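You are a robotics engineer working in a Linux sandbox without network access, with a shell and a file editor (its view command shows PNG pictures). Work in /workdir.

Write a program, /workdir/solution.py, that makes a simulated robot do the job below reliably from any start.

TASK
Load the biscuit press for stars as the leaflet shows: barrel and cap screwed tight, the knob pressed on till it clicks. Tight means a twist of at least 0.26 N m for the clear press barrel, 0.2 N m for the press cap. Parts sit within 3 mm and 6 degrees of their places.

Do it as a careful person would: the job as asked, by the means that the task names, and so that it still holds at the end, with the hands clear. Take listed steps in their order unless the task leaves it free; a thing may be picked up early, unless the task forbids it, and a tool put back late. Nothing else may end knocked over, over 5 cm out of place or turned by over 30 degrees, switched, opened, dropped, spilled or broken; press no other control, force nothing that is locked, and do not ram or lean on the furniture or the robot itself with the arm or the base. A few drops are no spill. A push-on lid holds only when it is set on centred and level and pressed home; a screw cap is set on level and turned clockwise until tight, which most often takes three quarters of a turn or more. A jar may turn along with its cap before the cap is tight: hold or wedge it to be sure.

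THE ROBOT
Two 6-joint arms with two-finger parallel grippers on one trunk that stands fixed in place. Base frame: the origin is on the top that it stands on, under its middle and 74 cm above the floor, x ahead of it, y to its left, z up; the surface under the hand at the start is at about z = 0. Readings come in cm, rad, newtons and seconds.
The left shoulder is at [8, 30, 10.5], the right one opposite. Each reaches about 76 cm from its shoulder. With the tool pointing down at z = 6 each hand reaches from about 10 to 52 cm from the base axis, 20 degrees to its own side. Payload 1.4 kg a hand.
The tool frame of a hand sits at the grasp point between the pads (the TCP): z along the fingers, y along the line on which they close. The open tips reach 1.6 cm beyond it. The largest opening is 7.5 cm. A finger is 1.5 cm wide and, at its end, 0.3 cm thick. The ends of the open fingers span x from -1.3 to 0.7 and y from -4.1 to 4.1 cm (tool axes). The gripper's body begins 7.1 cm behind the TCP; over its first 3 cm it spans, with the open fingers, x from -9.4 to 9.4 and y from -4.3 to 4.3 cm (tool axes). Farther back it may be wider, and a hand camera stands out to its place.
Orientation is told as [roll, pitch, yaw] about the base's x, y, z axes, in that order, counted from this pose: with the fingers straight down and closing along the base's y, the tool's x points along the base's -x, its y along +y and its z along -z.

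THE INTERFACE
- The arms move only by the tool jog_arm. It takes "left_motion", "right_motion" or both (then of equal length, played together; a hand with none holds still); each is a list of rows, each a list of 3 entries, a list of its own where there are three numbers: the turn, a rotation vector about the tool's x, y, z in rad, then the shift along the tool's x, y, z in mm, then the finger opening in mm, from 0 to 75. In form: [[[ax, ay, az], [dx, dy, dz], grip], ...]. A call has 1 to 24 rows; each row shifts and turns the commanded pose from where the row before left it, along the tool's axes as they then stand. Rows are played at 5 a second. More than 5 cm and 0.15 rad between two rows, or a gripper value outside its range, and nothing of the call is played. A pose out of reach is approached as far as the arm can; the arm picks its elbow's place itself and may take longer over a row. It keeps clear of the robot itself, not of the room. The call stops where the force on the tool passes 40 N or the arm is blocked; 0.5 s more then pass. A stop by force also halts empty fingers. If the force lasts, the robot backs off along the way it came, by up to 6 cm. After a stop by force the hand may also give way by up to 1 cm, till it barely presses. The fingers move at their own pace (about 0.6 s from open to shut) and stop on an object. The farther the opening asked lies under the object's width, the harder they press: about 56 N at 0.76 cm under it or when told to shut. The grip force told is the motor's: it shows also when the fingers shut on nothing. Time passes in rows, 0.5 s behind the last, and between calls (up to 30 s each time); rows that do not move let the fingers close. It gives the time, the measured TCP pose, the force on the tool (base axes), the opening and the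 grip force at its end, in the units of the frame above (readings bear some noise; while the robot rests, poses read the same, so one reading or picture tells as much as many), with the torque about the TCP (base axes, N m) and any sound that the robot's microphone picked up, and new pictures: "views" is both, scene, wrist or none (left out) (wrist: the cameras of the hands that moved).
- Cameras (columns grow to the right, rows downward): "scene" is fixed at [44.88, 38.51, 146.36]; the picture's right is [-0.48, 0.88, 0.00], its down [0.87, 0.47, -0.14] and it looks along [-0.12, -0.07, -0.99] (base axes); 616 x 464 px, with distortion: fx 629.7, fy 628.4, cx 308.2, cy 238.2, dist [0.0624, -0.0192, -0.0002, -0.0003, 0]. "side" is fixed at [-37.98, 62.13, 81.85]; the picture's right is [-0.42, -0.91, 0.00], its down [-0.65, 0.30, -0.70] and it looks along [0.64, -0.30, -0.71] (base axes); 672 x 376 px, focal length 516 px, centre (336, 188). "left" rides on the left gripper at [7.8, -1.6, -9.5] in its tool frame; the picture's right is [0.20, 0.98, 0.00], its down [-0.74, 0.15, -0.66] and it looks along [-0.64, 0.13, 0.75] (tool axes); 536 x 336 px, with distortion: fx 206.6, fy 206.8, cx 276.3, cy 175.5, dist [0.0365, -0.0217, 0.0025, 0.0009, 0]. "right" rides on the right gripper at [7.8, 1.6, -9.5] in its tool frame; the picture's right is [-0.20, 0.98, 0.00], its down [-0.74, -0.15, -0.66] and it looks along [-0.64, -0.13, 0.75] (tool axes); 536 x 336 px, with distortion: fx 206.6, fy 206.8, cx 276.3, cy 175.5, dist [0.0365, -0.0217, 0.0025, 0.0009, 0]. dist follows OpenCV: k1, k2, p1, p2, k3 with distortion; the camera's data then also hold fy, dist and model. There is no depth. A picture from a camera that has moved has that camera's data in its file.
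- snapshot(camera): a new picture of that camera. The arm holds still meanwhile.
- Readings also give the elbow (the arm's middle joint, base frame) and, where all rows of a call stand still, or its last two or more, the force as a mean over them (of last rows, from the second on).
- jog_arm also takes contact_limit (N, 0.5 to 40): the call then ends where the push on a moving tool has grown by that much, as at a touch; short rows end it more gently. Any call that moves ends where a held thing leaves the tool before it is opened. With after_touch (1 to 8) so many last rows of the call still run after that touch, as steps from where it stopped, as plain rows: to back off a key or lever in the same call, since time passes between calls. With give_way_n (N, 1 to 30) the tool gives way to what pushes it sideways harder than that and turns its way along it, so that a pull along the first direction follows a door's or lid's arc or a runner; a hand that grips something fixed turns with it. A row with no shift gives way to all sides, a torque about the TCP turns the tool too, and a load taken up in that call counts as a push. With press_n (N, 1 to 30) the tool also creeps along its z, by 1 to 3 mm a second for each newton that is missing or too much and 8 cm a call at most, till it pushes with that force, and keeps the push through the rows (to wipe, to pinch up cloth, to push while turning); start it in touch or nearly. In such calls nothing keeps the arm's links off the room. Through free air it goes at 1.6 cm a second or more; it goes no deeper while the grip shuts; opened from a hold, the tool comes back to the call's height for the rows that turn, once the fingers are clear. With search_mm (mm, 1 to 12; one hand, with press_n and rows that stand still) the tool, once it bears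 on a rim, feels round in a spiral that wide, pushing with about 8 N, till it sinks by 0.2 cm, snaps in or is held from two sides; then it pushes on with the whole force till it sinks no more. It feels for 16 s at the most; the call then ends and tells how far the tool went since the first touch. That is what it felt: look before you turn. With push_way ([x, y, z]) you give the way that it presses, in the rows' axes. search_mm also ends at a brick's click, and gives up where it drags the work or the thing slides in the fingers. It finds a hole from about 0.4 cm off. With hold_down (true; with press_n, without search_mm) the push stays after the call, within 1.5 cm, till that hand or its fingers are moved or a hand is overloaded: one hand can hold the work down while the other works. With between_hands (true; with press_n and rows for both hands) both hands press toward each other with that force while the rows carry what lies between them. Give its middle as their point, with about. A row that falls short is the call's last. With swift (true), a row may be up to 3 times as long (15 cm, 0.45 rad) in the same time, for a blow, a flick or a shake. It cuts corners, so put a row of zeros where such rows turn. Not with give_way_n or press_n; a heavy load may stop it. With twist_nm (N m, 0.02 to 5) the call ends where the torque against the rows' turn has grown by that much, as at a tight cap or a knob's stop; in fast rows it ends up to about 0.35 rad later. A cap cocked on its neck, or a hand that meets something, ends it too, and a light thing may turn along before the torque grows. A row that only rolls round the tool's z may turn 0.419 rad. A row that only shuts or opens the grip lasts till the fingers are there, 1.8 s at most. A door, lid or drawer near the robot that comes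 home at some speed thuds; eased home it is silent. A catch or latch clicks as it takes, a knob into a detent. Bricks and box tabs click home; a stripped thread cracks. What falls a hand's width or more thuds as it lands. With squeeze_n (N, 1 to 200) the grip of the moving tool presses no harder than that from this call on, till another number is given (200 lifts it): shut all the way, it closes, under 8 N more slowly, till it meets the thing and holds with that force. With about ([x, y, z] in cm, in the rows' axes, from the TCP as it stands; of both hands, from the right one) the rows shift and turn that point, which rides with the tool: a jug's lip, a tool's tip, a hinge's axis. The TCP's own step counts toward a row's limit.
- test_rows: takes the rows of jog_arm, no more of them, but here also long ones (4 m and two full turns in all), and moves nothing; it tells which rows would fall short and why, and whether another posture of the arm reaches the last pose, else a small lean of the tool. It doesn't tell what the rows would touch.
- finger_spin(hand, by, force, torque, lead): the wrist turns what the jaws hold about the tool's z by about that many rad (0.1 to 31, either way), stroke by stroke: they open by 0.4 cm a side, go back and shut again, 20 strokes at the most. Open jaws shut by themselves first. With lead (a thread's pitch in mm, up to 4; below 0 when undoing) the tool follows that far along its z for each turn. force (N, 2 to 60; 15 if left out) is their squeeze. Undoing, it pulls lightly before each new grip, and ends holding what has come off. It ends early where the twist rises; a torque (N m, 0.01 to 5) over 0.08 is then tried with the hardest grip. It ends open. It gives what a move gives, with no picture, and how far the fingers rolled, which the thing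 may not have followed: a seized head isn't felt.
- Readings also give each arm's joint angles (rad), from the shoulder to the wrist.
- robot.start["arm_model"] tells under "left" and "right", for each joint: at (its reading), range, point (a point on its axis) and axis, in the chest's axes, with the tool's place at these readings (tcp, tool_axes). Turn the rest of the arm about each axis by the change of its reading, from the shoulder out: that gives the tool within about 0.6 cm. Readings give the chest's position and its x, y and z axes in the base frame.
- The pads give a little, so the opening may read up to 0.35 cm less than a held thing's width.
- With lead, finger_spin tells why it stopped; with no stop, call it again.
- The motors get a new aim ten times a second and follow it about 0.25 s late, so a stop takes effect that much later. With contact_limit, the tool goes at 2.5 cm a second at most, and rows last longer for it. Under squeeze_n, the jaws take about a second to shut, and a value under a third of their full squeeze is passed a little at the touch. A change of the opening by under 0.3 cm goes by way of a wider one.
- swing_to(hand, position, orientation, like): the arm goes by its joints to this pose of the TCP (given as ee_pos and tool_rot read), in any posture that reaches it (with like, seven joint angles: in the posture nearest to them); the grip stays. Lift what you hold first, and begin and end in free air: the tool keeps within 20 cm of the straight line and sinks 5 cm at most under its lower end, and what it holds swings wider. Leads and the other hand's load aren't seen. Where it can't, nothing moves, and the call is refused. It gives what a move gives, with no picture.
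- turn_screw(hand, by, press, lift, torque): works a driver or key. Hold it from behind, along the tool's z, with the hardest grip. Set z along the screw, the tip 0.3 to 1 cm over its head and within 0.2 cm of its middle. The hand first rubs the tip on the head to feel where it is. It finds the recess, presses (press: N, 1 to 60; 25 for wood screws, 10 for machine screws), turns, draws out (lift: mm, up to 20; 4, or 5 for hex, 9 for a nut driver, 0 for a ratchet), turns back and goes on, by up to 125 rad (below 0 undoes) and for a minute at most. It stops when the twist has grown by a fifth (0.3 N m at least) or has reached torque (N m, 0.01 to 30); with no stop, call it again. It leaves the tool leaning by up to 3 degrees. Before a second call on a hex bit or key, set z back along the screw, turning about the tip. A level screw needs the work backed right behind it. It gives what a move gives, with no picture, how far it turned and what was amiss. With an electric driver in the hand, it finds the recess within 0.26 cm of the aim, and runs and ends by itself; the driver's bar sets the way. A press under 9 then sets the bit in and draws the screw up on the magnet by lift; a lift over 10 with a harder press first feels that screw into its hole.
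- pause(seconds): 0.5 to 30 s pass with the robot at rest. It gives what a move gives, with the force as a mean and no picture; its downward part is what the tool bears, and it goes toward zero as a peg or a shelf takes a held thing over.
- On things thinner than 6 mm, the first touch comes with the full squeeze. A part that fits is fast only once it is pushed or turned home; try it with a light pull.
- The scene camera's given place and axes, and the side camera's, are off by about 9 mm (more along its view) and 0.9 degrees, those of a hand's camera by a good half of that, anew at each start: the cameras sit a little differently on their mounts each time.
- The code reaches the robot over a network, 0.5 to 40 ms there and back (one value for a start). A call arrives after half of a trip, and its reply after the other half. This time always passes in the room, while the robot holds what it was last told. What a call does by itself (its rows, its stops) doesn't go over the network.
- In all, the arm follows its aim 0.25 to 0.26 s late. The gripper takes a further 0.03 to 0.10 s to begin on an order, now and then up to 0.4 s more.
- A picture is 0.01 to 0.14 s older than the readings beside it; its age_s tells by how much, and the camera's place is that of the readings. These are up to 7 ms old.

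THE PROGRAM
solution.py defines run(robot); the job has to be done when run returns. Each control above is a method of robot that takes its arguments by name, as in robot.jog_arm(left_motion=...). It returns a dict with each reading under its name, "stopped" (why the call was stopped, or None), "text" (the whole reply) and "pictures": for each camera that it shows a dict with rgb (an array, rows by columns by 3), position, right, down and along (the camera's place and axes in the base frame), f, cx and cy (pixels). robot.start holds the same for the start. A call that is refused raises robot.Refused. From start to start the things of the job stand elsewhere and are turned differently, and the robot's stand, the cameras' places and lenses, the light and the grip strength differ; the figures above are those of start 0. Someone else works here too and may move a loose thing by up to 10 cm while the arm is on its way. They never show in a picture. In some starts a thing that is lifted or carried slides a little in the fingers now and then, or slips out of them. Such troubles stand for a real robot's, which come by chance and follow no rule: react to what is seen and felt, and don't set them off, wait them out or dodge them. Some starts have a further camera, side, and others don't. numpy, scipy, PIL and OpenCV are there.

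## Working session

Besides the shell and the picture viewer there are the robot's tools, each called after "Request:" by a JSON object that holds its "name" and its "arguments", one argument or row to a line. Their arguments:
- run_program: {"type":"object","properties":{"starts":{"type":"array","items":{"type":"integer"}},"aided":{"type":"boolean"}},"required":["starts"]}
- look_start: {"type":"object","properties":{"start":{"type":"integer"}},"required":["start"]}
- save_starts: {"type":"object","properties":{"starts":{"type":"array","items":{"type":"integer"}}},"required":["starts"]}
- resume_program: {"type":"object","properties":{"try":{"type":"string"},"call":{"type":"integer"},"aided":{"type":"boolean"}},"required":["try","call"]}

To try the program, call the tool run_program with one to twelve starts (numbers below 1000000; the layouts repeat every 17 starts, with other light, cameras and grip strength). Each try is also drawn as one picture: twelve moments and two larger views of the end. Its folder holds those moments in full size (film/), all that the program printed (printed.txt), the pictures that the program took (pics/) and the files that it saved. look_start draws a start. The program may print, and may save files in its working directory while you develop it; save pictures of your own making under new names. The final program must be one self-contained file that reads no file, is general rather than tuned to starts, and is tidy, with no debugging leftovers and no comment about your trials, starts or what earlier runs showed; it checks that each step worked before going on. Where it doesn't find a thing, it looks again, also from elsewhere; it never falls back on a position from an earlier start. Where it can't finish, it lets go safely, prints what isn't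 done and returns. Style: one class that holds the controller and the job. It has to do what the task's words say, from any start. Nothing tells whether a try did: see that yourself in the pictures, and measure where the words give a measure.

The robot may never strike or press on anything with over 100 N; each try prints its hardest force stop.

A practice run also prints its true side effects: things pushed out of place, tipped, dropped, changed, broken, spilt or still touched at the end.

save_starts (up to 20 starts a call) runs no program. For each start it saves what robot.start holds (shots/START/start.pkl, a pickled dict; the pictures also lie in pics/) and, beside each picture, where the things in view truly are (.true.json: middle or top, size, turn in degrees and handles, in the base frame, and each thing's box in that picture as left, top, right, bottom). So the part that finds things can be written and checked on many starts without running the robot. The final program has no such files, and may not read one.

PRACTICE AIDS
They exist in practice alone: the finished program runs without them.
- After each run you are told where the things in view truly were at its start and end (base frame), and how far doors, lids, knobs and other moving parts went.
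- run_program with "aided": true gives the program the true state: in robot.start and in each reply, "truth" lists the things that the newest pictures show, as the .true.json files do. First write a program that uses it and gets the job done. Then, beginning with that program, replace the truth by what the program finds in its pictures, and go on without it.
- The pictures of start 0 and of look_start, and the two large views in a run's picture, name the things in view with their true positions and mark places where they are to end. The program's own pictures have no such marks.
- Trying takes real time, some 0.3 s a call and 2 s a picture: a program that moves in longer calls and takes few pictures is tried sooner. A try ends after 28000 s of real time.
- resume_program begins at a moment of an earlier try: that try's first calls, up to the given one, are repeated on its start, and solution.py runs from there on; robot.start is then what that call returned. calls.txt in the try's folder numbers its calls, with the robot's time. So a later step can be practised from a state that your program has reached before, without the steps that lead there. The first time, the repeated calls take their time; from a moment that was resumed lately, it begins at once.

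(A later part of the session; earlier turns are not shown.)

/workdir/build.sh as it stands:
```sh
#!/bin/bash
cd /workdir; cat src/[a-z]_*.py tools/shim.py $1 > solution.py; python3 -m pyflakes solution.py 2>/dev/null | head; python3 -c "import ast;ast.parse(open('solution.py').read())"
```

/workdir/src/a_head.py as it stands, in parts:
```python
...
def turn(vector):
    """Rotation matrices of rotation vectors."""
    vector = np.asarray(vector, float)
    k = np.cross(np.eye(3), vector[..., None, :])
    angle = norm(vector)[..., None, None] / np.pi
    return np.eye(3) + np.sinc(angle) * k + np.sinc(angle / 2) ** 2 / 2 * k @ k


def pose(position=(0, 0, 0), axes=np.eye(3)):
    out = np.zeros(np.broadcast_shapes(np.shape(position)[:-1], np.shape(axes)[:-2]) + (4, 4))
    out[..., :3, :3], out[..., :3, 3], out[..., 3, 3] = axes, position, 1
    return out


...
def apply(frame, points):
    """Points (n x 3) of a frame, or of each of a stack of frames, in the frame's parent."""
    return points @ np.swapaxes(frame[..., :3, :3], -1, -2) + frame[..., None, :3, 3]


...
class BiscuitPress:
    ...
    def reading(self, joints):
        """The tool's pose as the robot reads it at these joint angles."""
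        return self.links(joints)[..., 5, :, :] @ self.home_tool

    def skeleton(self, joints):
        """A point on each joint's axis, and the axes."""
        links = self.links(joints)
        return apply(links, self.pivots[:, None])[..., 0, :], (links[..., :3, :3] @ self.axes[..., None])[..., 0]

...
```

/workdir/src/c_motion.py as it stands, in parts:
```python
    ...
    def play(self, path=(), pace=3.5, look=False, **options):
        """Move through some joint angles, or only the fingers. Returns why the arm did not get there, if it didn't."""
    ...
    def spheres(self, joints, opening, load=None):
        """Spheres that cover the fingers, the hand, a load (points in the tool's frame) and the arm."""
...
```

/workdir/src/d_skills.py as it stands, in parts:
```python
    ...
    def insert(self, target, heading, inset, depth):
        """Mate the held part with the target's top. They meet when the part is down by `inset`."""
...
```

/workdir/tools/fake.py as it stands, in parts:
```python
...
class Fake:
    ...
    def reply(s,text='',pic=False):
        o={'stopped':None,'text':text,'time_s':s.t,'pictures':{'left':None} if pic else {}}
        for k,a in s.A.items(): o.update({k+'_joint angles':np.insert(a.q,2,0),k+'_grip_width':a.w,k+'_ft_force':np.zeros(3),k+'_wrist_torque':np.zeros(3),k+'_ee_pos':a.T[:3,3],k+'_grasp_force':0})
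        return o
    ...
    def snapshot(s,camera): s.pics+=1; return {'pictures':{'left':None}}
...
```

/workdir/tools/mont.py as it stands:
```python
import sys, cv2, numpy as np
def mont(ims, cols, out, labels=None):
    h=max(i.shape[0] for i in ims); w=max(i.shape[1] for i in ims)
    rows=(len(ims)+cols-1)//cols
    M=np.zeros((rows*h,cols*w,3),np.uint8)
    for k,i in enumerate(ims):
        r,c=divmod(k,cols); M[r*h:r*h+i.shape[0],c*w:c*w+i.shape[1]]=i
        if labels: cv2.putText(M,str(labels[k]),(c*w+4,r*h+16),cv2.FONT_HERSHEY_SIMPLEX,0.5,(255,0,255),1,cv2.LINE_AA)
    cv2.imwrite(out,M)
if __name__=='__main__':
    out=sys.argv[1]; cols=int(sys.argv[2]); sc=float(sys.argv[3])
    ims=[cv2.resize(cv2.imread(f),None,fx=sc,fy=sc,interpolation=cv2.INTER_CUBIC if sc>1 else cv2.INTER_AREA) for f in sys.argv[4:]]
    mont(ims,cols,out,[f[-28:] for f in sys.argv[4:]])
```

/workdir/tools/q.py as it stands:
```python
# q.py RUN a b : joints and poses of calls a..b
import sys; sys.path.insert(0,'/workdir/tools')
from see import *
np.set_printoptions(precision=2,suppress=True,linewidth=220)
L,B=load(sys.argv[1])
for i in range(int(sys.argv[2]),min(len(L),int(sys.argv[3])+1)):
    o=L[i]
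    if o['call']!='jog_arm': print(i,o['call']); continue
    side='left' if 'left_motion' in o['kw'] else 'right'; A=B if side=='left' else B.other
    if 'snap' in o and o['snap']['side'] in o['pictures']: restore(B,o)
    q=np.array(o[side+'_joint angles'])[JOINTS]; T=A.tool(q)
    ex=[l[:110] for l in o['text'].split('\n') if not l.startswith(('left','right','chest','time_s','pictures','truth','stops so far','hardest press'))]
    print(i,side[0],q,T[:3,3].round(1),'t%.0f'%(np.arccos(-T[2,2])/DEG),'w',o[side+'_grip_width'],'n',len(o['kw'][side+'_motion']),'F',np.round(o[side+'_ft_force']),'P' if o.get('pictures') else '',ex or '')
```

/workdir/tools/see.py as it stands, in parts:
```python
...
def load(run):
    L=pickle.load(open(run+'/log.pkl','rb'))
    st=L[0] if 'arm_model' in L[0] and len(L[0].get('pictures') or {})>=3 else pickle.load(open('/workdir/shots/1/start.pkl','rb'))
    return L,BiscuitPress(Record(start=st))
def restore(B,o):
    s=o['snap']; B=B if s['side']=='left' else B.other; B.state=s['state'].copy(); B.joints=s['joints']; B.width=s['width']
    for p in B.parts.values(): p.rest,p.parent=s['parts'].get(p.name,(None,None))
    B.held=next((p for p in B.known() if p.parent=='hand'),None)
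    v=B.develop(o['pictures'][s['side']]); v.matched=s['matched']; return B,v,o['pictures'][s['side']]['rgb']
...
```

Request:
{"name": "resume_program", "arguments": {
  "try": "024_start1",
  "call": 219
}}

```text
start 1: the program ran to its end; ended at 384 s after 2 calls; force stops 0; side effects: dp barrel is still touched; picture: runs/025_start1/film.png
truly, at the start (base frame, cm): press foot middle [36.0, 27.3, 1.6], turned -130.0 degrees; star disc middle [50.0, 19.6, 2.0], turned 178.0 degrees; sealing ring middle [50.5, 34.3, 2.0], turned 178.0 degrees; roll of chilled dough middle [66.8, 1.9, 4.5], turned -164.0 degrees; plunger middle [24.8, 30.7, 5.0], turned -170.0 degrees; brass stop sleeve middle [33.3, 35.7, 1.1], turned -46.0 degrees; clear press barrel middle [21.7, 22.5, 5.5], turned -151.0 degrees; press cap middle [33.5, 8.9, 1.4], turned 53.0 degrees; palm knob middle [12.4, 18.6, 1.7], turned -52.0 degrees; clover disc middle [50.3, 26.9, 2.0], turned 178.0 degrees; disc rest middle [50.2, 23.3, 0.9], turned 88.0 degrees; leaflet middle [39.8, -13.1, 13.3], turned -168.0 degrees; ribbon disc middle [49.8, 12.2, 2.0], turned 178.0 degrees; dough dish middle [63.0, 15.5, 0.5], turned -180.0 degrees
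truly, at the end (base frame, cm): press foot middle [28.5, 18.5, 1.6], turned 156.0 degrees; star disc middle [28.4, 18.5, 1.8], turned -166.0 degrees; sealing ring middle [28.4, 18.5, 2.2], turned 89.0 degrees; roll of chilled dough middle [66.8, 1.9, 4.5], turned -164.0 degrees; plunger middle [24.8, 30.7, 5.0], turned -170.0 degrees; brass stop sleeve middle [33.3, 35.7, 1.1], turned -46.0 degrees; clear press barrel middle [28.5, 18.5, 7.9], turned 173.0 degrees; press cap middle [33.5, 8.9, 1.4], turned 53.0 degrees; palm knob middle [12.4, 18.6, 1.7], turned -52.0 degrees; dough dish middle [63.0, 15.5, 0.5], turned -180.0 degrees; ribbon disc middle [49.8, 12.2, 2.0], turned 179.0 degrees; disc rest middle [49.8, 23.4, 0.9], turned 90.0 degrees; leaflet middle [39.8, -13.1, 13.3], turned -168.0 degrees; clover disc middle [50.0, 27.0, 2.0], turned 179.0 degrees
```

```bash
cd /workdir; ls runs/025_start1/pics; python3 - <<'EOT'
import cv2,glob,sys; sys.path.insert(0,'tools')
from mont import mont
f=sorted(glob.glob('runs/025_start1/pics/*.png'))
ims=[cv2.imread(x) for x in f if 'scene' in x or 'side' in x][-2:]
ims=[cv2.resize(i,(1008,int(i.shape[0]*1008/i.shape[1]))) for i in ims]
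import numpy as np
cv2.imwrite('out/m.png',np.vstack(ims))
EOT
```

```text
255_scene.json
255_scene.png
256_side.json
256_side.png
```

View /workdir/out/m.png

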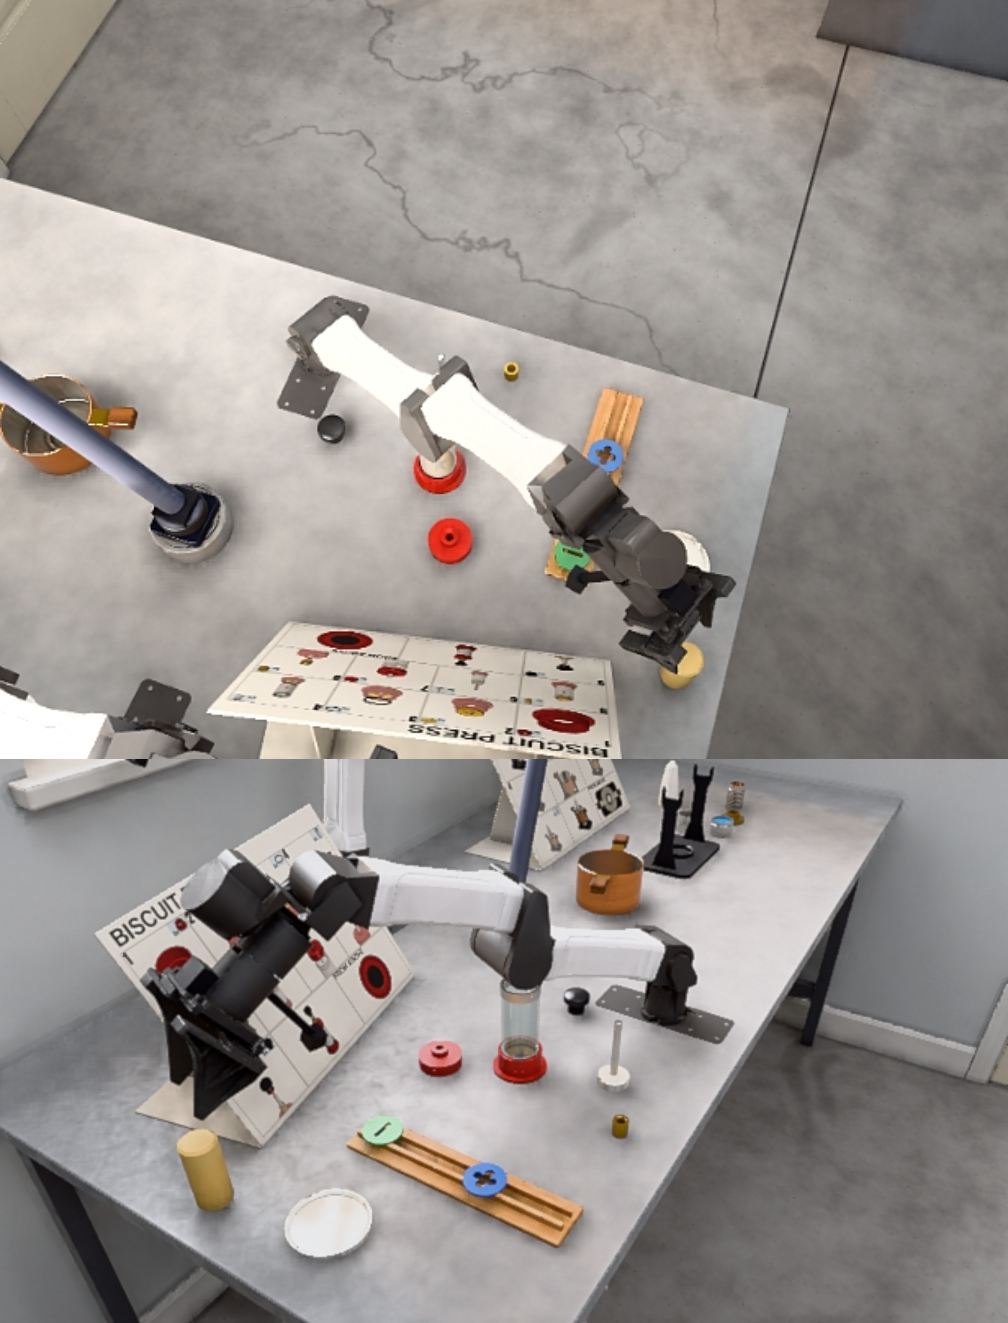

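```bash
cd /workdir; cat > /tmp/t4.py <<'EOT'
import sys,json; sys.path.insert(0,'/workdir/tools')
from see import *
np.set_printoptions(precision=2,suppress=True,linewidth=220)
L,B=load('runs/024_start1'); restore(B,L[218]); o=L[219]
q=np.array(o['left_joint angles'])[JOINTS]; P,A=B.skeleton(q); print(P,B.pivots,sep='\n')
c=json.load(open('runs/025_start1/pics/256_side.json')); print(c)
im=cv2.resize(cv2.imread('runs/025_start1/pics/256_side.png'),None,fx=2,fy=2,interpolation=cv2.INTER_CUBIC)
def pr(p):
    d=np.array(p)-c['position']; z=d@c['along']; return (int(2*(c['f']*(d@c['right'])/z+c['cx'])),int(2*(c['f']*(d@c['down'])/z+c['cy']))),2*c['f']/z
C,R=B.spheres(q,6.5)
for p,r in zip(C,R): u,k=pr(p); cv2.circle(im,u,int(r*k),(0,255,0),1)
for p in list(P)+[[28.5,18.5,0],[28.5,18.5,13.4]]: cv2.circle(im,pr(p)[0],4,(255,0,255),-1)
cv2.imwrite('out/m.png',im[50:650,100:1050])
EOT
python3 /tmp/t4.py
```

```text
[[ 6.   30.01  6.42]
 [ 7.79 29.13 10.51]
 [28.61 18.92 23.14]
 [49.77  8.54 32.12]
 [57.27  4.86 31.29]
 [58.02  4.74 26.04]]
[[ 6.   30.01  6.42]
 [ 8.   29.99 10.51]
 [19.26 29.89 34.39]
 [44.47 29.67 35.13]
 [48.32 29.64 27.67]
 [44.32 29.65 24.2 ]]
{'position': [99.52, 61.49, 65.24], 'right': [-0.5296, 0.8483, 0.0], 'down': [0.4993, 0.3117, -0.8084], 'along': [-0.6858, -0.4281, -0.5886], 'f': 516.5, 'cx': 336.0, 'cy': 188.0, 'age_s': 0.076}
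```

View /workdir/out/m.png

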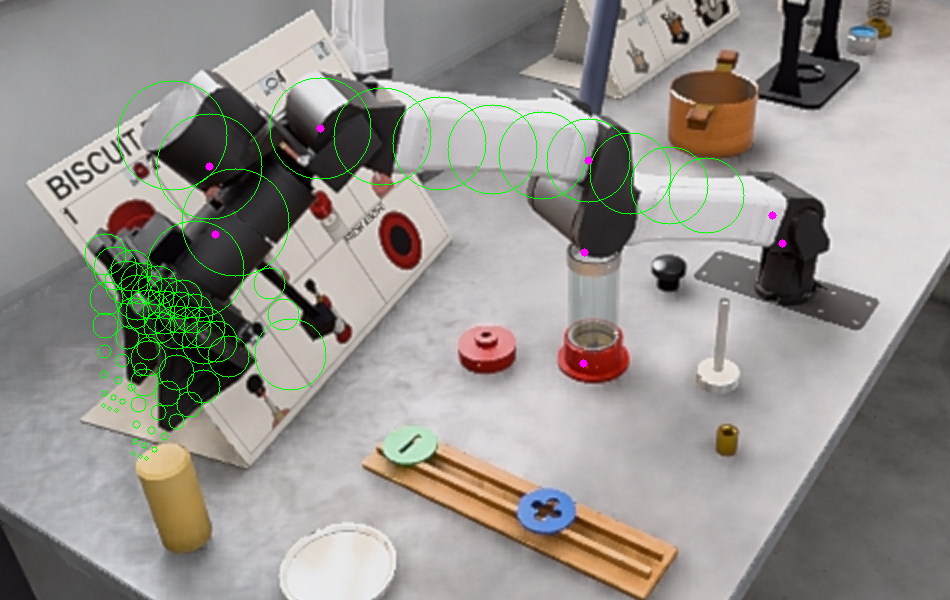

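```bash
cd /workdir; cat > solution.py <<'EOT'
import pickle
def run(robot):
    r=robot.pause(seconds=0.5); print(r['left_joint angles'],r['left_elbow'],r['left_ee_pos'])
EOT
cat > /tmp/t5.py <<'EOT'
import sys,json; sys.path.insert(0,'/workdir/tools')
from see import *
np.set_printoptions(precision=2,suppress=True,linewidth=220)
L,B=load('runs/024_start1'); restore(B,L[218]); o=L[0]
print(L[0]['arm_model']['left']); print(B.state[:6]/DEG,B.state[12:18]/DEG,B.state[18:24])
q=np.array(o['left_joint angles'])[JOINTS]; P,A=B.skeleton(q)
c=o['pictures']['side']
im=cv2.resize(c['rgb'][...,::-1],None,fx=2,fy=2,interpolation=cv2.INTER_CUBIC)
def pr(p):
    d=np.array(p)-c['position']; z=d@c['along']; return (int(2*(c['f']*(d@c['right'])/z+c['cx'])),int(2*(c['f']*(d@c['down'])/z+c['cy']))),2*c['f']/z
C,R=B.spheres(q,7.5)
for p,r in list(zip(C,R))[-16:]: u,k=pr(p); cv2.circle(im,u,int(r*k),(0,255,0),1)
for p in list(P): cv2.circle(im,pr(p)[0],4,(255,0,255),-1)
cv2.imwrite('out/m.png',im[0:600,400:1150])
EOT
python3 /tmp/t5.py; python3 tools/q.py runs/024_start2 172 183
```

```text
{'at': [0.00873, 0.4407, 0.0, 1.34094, 1.3741, 1.56399, 0.00855], 'range': [[-2.58309, 3.01942], [-1.53589, 2.05949], [0.0, 0.0], [0.03491, 3.05433], [-1.53589, 1.53589], [0.03491, 3.10669], [-2.05949, 2.05949]], 'point': [[6.0, 30.0, -4.09], [8.0, 29.98, 0.0], [8.0, 29.98, 0.0], [19.26, 29.88, 23.88], [44.47, 29.66, 24.62], [48.32, 29.63, 17.16], [44.32, 29.64, 13.69]], 'axis': [[0.0, 0.0, -1.0], [0.0087, 1.0, 0.0], [0.0, 0.0, 0.0], [0.0087, 1.0, 0.0], [0.0087, 1.0, 0.0], [0.9999, -0.0087, -0.0142], [0.0143, 0.0067, 0.9999]], 'slides': [False, False, False, False, False, False, False], 'tcp': [39.73, 29.56, 0.66], 'tool_axes': [[-0.9999, 0.0, 0.0143], [-0.0001, 1.0, -0.0067], [-0.0143, -0.0067, -0.9999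]]}
[-0.    0.45 -0.05  3.19  0.96  3.28] [0.   0.18 0.39 0.32 0.   0.  ] [ 1.64 -0.19 -0.53  0.   -0.01  0.  ]
172 test_rows
173 l [ 0.36  0.99  0.62  0.58  1.57 -0.01] [67.2  6.5 12.6] t55 w 6.46 n 12 F [-2.  1. -0.] P 
174 l [ 0.35  0.97  0.78  0.47  1.57 -0.01] [66.9  6.9  9.1] t54 w 6.46 n 3 F [ 2. -0. -0.] P 
175 l [ 0.35  0.93  0.8   0.46  1.57 -0.01] [66.9  6.9 11. ] t55 w 6.46 n 1 F [ 1. -1.  0.]  
176 l [ 0.35  0.93  0.8   0.46  1.57 -0.01] [67.  7. 11.] t56 w 6.46 n 1 F [ 1. -1.  0.]  
177 l [ 0.36  0.92  0.9   0.37  1.57 -0.01] [66.8  7.   8.9] t55 w 6.46 n 5 F [ 1. -0. -0.] P 
178 l [ 0.36  0.93  0.88  0.37  1.57 -0.01] [67.2  6.8  9.5] t56 w 6.46 n 1 F [ 1. -1. -0.]  
179 l [ 0.36  0.94  0.87  0.39  1.57 -0.01] [67.   6.9  8.5] t55 w 6.46 n 1 F [-4.  2. -2.]  
180 l [ 0.36  0.94  0.87  0.38  1.57 -0.01] [67.   6.9  8.6] t55 w 3.67 n 1 F [-0.  0.  1.]  
181 l [ 0.35  0.96  0.77  0.5   1.57 -0.01] [66.7  7.   9.8] t53 w 3.67 n 4 F [-2.  0. -1.] P 
182 test_rows
183 l [-0.04 -0.46  2.52  0.2   1.54 -0.05] [36.2 31.   9.5] t52 w 3.67 n 17 F [ 1. -1. -1.] P 
```

View /workdir/out/m.png

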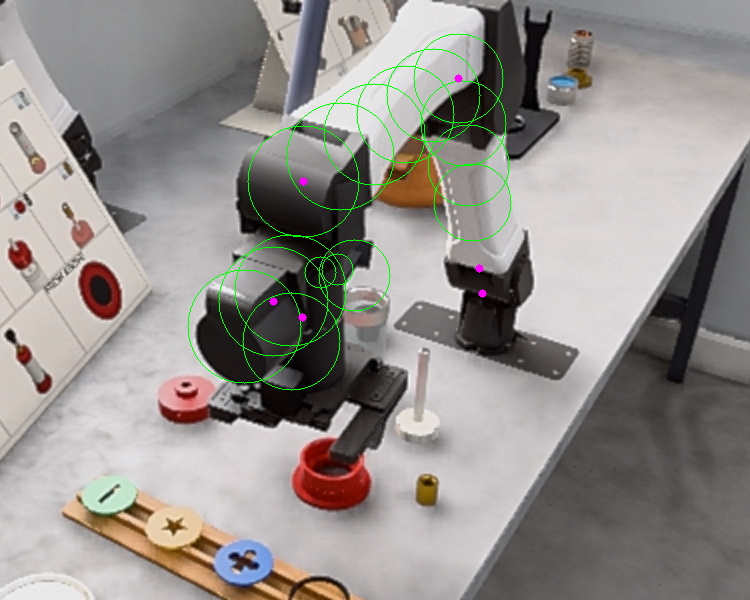

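```bash
cd /workdir; cat > expr.py <<'EOT'
SEED=False
def experiment(d):
    out=[]
    def shot():
        c=d.robot.snapshot(camera='side')['pictures']['side']; out.append((d.joints,c)); print(d.joints,d.reply['left_elbow'],d.reply['left_ee_pos'],[l for l in d.reply['text'].split('\n') if 'leant' in l or l.startswith('stopped')])
    shot()
    for q in ([0.456,0.8,0.7,0.6,1.6,0],[0.456,0.5,1.1,0.6,1.6,0],[0.25,0.5,1.1,0.6,1.6,0],[0.25,0.85,0.7,0.6,1.6,0],[0.25,1.07,0.38,0.7,1.6,0],[0.25,1.2,0.3,0.7,1.6,0]):
        d.play([q],2); shot()
    pickle.dump(out,open('o.pkl','wb'))
EOT
./build.sh expr.py
```

```text
(no output)
```

Request:
{"name": "resume_program", "arguments": {
  "try": "024_start1",
  "call": 219
}}

```text
start 1: the program ran to its end; ended at 392 s after 13 calls; force stops 0; side effects: dp barrel is still touched; picture: runs/026_start1/film.png
truly, at the start (base frame, cm): press foot middle [36.0, 27.3, 1.6], turned -130.0 degrees; star disc middle [50.0, 19.6, 2.0], turned 178.0 degrees; sealing ring middle [50.5, 34.3, 2.0], turned 178.0 degrees; roll of chilled dough middle [66.8, 1.9, 4.5], turned -164.0 degrees; plunger middle [24.8, 30.7, 5.0], turned -170.0 degrees; brass stop sleeve middle [33.3, 35.7, 1.1], turned -46.0 degrees; clear press barrel middle [21.7, 22.5, 5.5], turned -151.0 degrees; press cap middle [33.5, 8.9, 1.4], turned 53.0 degrees; palm knob middle [12.4, 18.6, 1.7], turned -52.0 degrees; clover disc middle [50.3, 26.9, 2.0], turned 178.0 degrees; disc rest middle [50.2, 23.3, 0.9], turned 88.0 degrees; leaflet middle [39.8, -13.1, 13.3], turned -168.0 degrees; ribbon disc middle [49.8, 12.2, 2.0], turned 178.0 degrees; dough dish middle [63.0, 15.5, 0.5], turned -180.0 degrees
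truly, at the end (base frame, cm): press foot middle [28.5, 18.0, 1.6], turned 155.0 degrees; star disc middle [28.5, 18.0, 1.8], turned -167.0 degrees; roll of chilled dough middle [66.8, 1.9, 4.5], turned -164.0 degrees; plunger middle [24.8, 30.7, 5.0], turned -170.0 degrees; brass stop sleeve middle [33.3, 35.7, 1.1], turned -46.0 degrees; clear press barrel middle [28.5, 18.0, 7.9], turned 172.0 degrees; press cap middle [33.5, 8.9, 1.4], turned 53.0 degrees; palm knob middle [12.4, 18.6, 1.7], turned -52.0 degrees; dough dish middle [63.0, 15.5, 0.5], turned -180.0 degrees; ribbon disc middle [49.8, 12.2, 2.0], turned 179.0 degrees; disc rest middle [49.8, 23.4, 0.9], turned 90.0 degrees; clover disc middle [50.0, 27.0, 2.0], turned 179.0 degrees; leaflet middle [39.8, -13.1, 13.3], turned -168.0 degrees
[0.01 0.44 1.34 1.37 1.56 0.01] [19.19, 29.88, 34.51] [39.74, 29.56, 11.17] []
[ 0.46  1.05  0.39  0.66  1.64 -0.  ] [28.54, 18.99, 23.57] [66.51, 1.3, 17.38] ['the left upper arm leant on something, up to 26 N']
[0.46 0.53 1.08 0.63 1.61 0.  ] [19.64, 23.15, 33.32] [56.51, 5.5, 20.11] ['the left upper arm leant on something, up to 10 N']
[ 0.26  0.51  1.1   0.6   1.6  -0.  ] [20.19, 26.27, 33.64] [60.51, 15.87, 20.66] []
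[ 0.26  0.86  0.71  0.58  1.6  -0.  ] [26.97, 24.28, 27.94] [68.1, 14.01, 17.11] []
[ 0.26  1.04  0.44  0.66  1.6  -0.  ] [30.14, 23.82, 23.74] [70.46, 13.43, 15.23] []
[ 0.24  1.09  0.37  0.65  1.6  -0.  ] [30.46, 23.75, 22.89] [71.55, 14.2, 15.37] ['the left upper arm leant on something, up to 31 N']
```

```bash
cd /workdir; cat > /tmp/t6.py <<'EOT'
import sys,json; sys.path.insert(0,'/workdir/tools')
from see import *
L,B=load('runs/024_start1'); restore(B,L[218]); ims=[]
for q,c in pickle.load(open('runs/026_start1/o.pkl','rb'))[1:]:
    P,A=B.skeleton(q)
    im=cv2.resize(c['rgb'][...,::-1],None,fx=1.4,fy=1.4,interpolation=cv2.INTER_CUBIC)
    def pr(p):
        d=np.array(p)-c['position']; z=d@c['along']; return (int(1.4*(c['f']*(d@c['right'])/z+c['cx'])),int(1.4*(c['f']*(d@c['down'])/z+c['cy'])))
    for p in list(P)+[B.reading(q)[:3,3]]: cv2.circle(im,pr(p),4,(255,0,255),-1)
    ims.append(im[0:400,100:750])
mont(ims,2,'out/m.png')
EOT
python3 /tmp/t6.py
```

```text
(no output)
```

View /workdir/out/m.png

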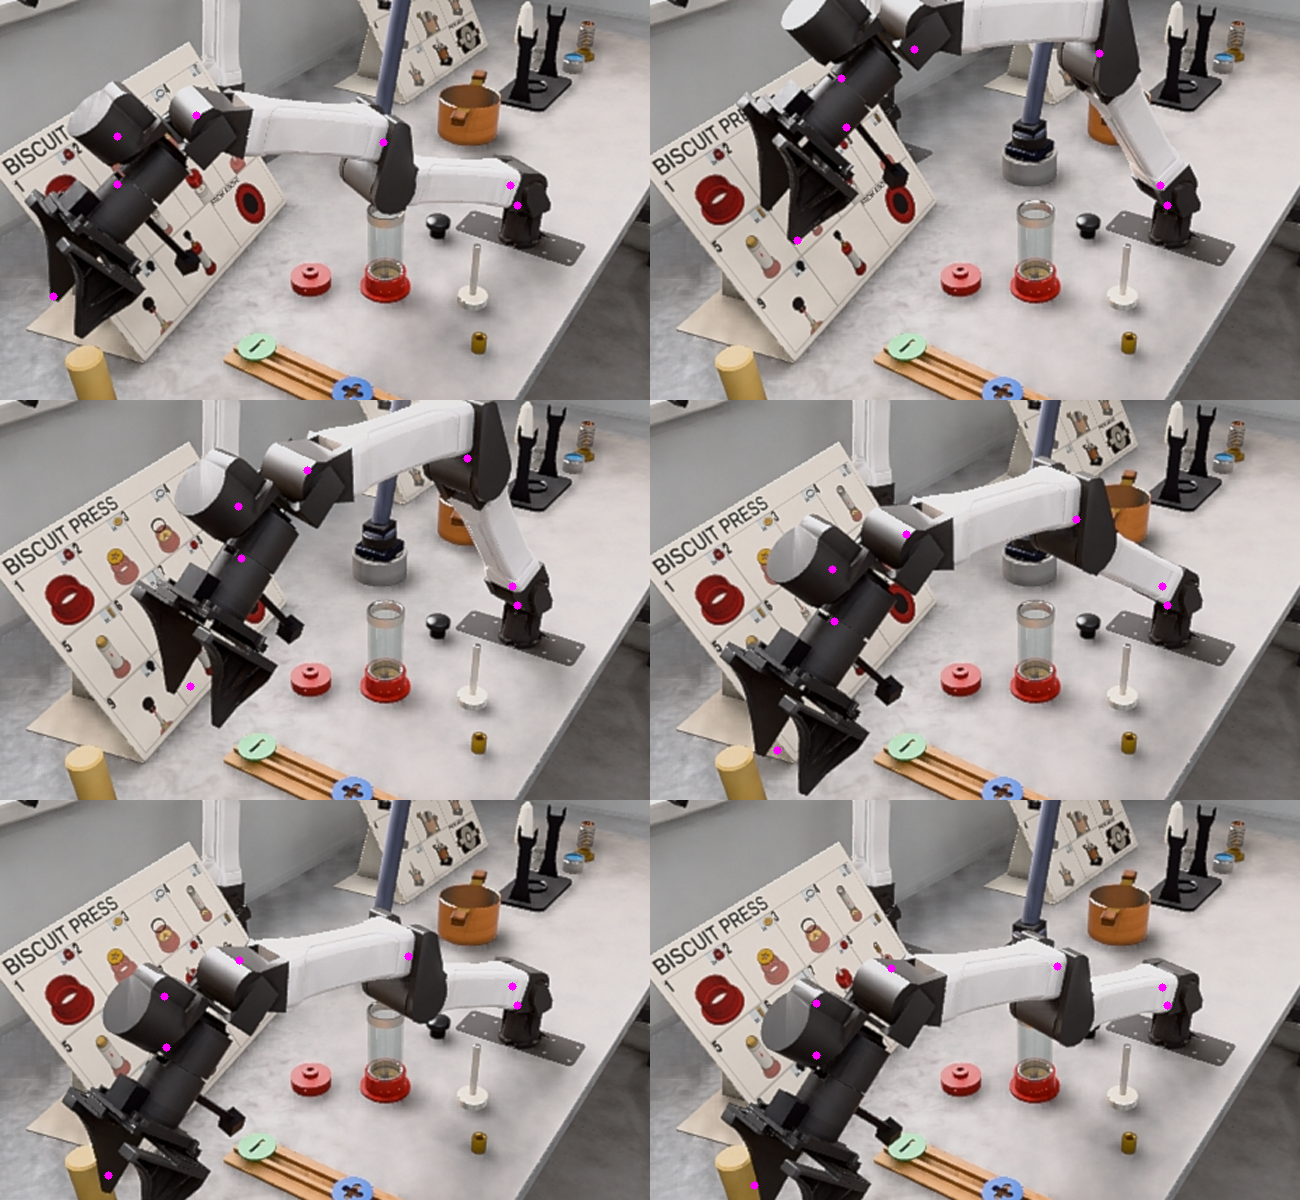

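```bash
cd /workdir; python3 - <<'EOT'
import sys; sys.path.insert(0,'/workdir/tools')
from see import *
L,B=load('runs/024_start3')
print(L[18]['text'][-700:])
ims=[L[0]['pictures'][k]['rgb'] for k in ('side','right')]+[L[i]['pictures']['right']['rgb'] for i in (17,18)]
ims=[cv2.resize(i[...,::-1],(672,400)) for i in ims]+[cv2.resize(cv2.imread('runs/024_start3/film/11_65s.png'),(672,400))]
ims.append(cv2.resize(pickle.load(open('shots/1/start.pkl','rb'))['pictures']['side']['rgb'][...,::-1],(672,400)))
mont(ims,2,'out/m.png')
EOT
```

```text
]
left_elbow: [6.17, 40.54, 33.56]
right_ee_pos: [37.28, -34.22, 22.23]
right_tool_rot: [-0.005, -0.33, -0.128]
right_ft_force: [-0.5, 0.1, -0.6]
right_wrist_torque: [-0.01, -0.02, -0.01]
right_grip_width: 7.5
right_grasp_force: 0.0
right_joint angles: [-0.133, 0.099, 0.0, 1.319, 1.393, 1.574, -0.003]
right_elbow: [10.72, -30.5, 36.74]
right joints allow a turn about the tool's z of: [2.094, -2.094]
chest position: [-0.01, -0.0, 10.5]
chest axes: [[1.0, 0.0, 0.0], [0.0, 1.0, 0.0], [0.0, 0.0, 1.0]]
stops so far: 1, the hardest at 40 N
stopped in row 5 (right hand): the force on the tool passed its limit at 40 N (the readings are from after the stop); the commanded pose is now the measured one
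```

View /workdir/out/m.png

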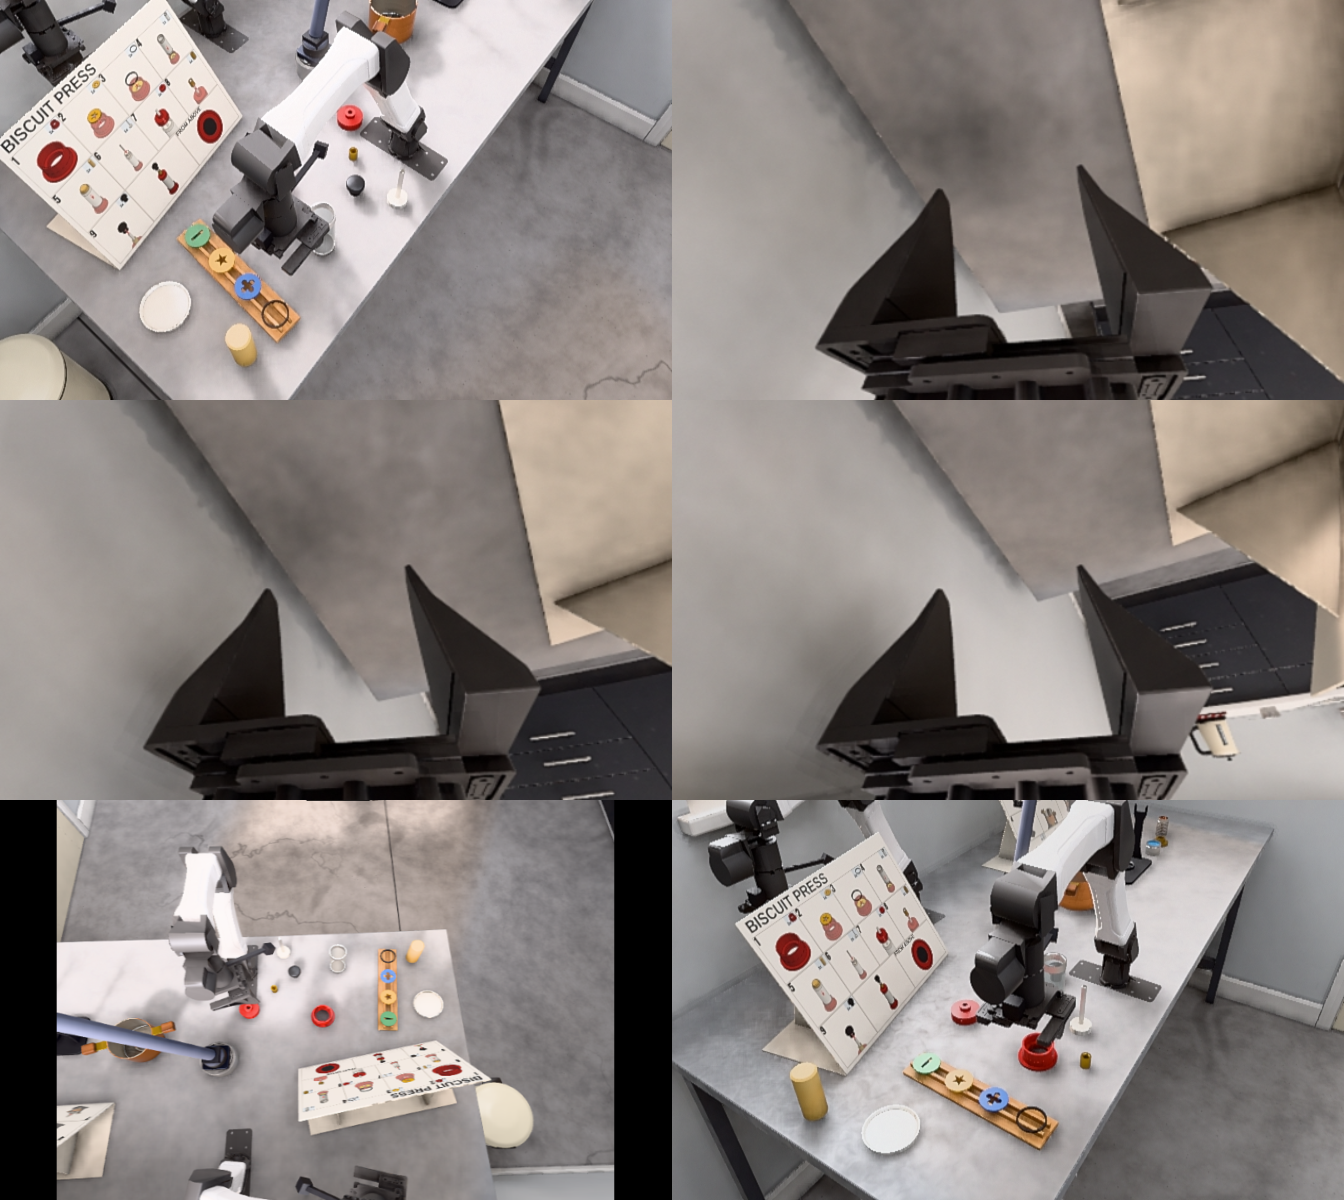

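```bash
cd /workdir; python3 - <<'EOT'
import sys,json; sys.path.insert(0,'/workdir/tools')
from see import *
ims=[];lab=[]
for n in list(range(25))+[34,35,36,51,68,1000,1001,1002,54321,54322,99999,777777]:
    st=pickle.load(open(f'shots/{n}/start.pkl','rb')); T={}
    for f in glob.glob(f'shots/{n}/pics/*.true.json'):
        for t in json.load(open(f))['things']: T[t['name']]=t
    if n<17:
        t=T['leaflet']; F=pose([*t['centre'][:2],0],turn(Z*(t['yaw']+180)*DEG)); top=apply(F,np.array([[-21,-9.65,0],[21,-9.65,0]]))
        print(n,top[:,:2].round(0).tolist(),'y at x=30,40,48:',np.interp([30,40,48],top[:,0],top[:,1]).round(1))
    for k in ('side','scene'):
        c=st['pictures'].get(k)
        if not c: continue
        d=np.array([40,-40,33.])-c['position']; z=d@c['along']; u=np.array([d@c['right'],d@c['down']])*c['f']/z+[c['cx'],c['cy']]
        if 40<u[0]<c['rgb'].shape[1]-40 and 30<u[1]<c['rgb'].shape[0]-30:
            x0,y0=np.clip(u.astype(int)-[130,90],0,[c['rgb'].shape[1]-260,c['rgb'].shape[0]-180]); ims.append(cv2.resize(c['rgb'][y0:y0+180,x0:x0+260,::-1],None,fx=1.7,fy=1.7,interpolation=cv2.INTER_CUBIC)); lab.append(f'{n} {k} {x0} {y0}')
print(lab); mont(ims[:9],3,'out/m.png',lab)
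EOT
```

```text
0 [[6.0, -16.0], [48.0, -18.0]] y at x=30,40,48: [-16.9 -17.4 -17.8]
1 [[21.0, -27.0], [62.0, -18.0]] y at x=30,40,48: [-25.  -22.9 -21.2]
2 [[14.0, -23.0], [56.0, -16.0]] y at x=30,40,48: [-20.4 -18.6 -17.2]
3 [[26.0, -23.0], [67.0, -16.0]] y at x=30,40,48: [-22.1 -20.3 -18.9]
4 [[11.0, -18.0], [53.0, -20.0]] y at x=30,40,48: [-18.5 -19.  -19.5]
5 [[25.0, -19.0], [67.0, -15.0]] y at x=30,40,48: [-18.1 -17.2 -16.5]
6 [[27.0, -25.0], [68.0, -17.0]] y at x=30,40,48: [-23.9 -22.2 -20.8]
7 [[17.0, -21.0], [58.0, -29.0]] y at x=30,40,48: [-24.1 -26.  -27.6]
8 [[20.0, -15.0], [61.0, -25.0]] y at x=30,40,48: [-17.5 -19.8 -21.7]
9 [[21.0, -14.0], [62.0, -19.0]] y at x=30,40,48: [-15.5 -16.7 -17.7]
10 [[14.0, -22.0], [56.0, -24.0]] y at x=30,40,48: [-22.5 -23.  -23.4]
11 [[28.0, -16.0], [70.0, -17.0]] y at x=30,40,48: [-16.1 -16.3 -16.4]
12 [[21.0, -20.0], [63.0, -20.0]] y at x=30,40,48: [-20.2 -20.2 -20.2]
13 [[9.0, -20.0], [51.0, -24.0]] y at x=30,40,48: [-22.1 -23.2 -24. ]
14 [[11.0, -18.0], [53.0, -21.0]] y at x=30,40,48: [-19.7 -20.4 -20.9]
15 [[9.0, -22.0], [50.0, -16.0]] y at x=30,40,48: [-18.8 -17.4 -16.3]
16 [[19.0, -26.0], [61.0, -22.0]] y at x=30,40,48: [-25.3 -24.3 -23.5]
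['5 side 359 0', '9 side 0 6', '10 side 0 0', '12 side 0 0', '13 side 0 188', '14 side 0 0', '15 side 412 0', '16 side 58 0', '17 side 408 0', '18 side 62 0', '19 side 412 0', '22 side 59 17', '23 side 2 0', '24 side 0 11', '36 side 15 0', '1001 side 412 0', '1002 side 0 0', '54322 side 359 0', '777777 side 0 17']
```

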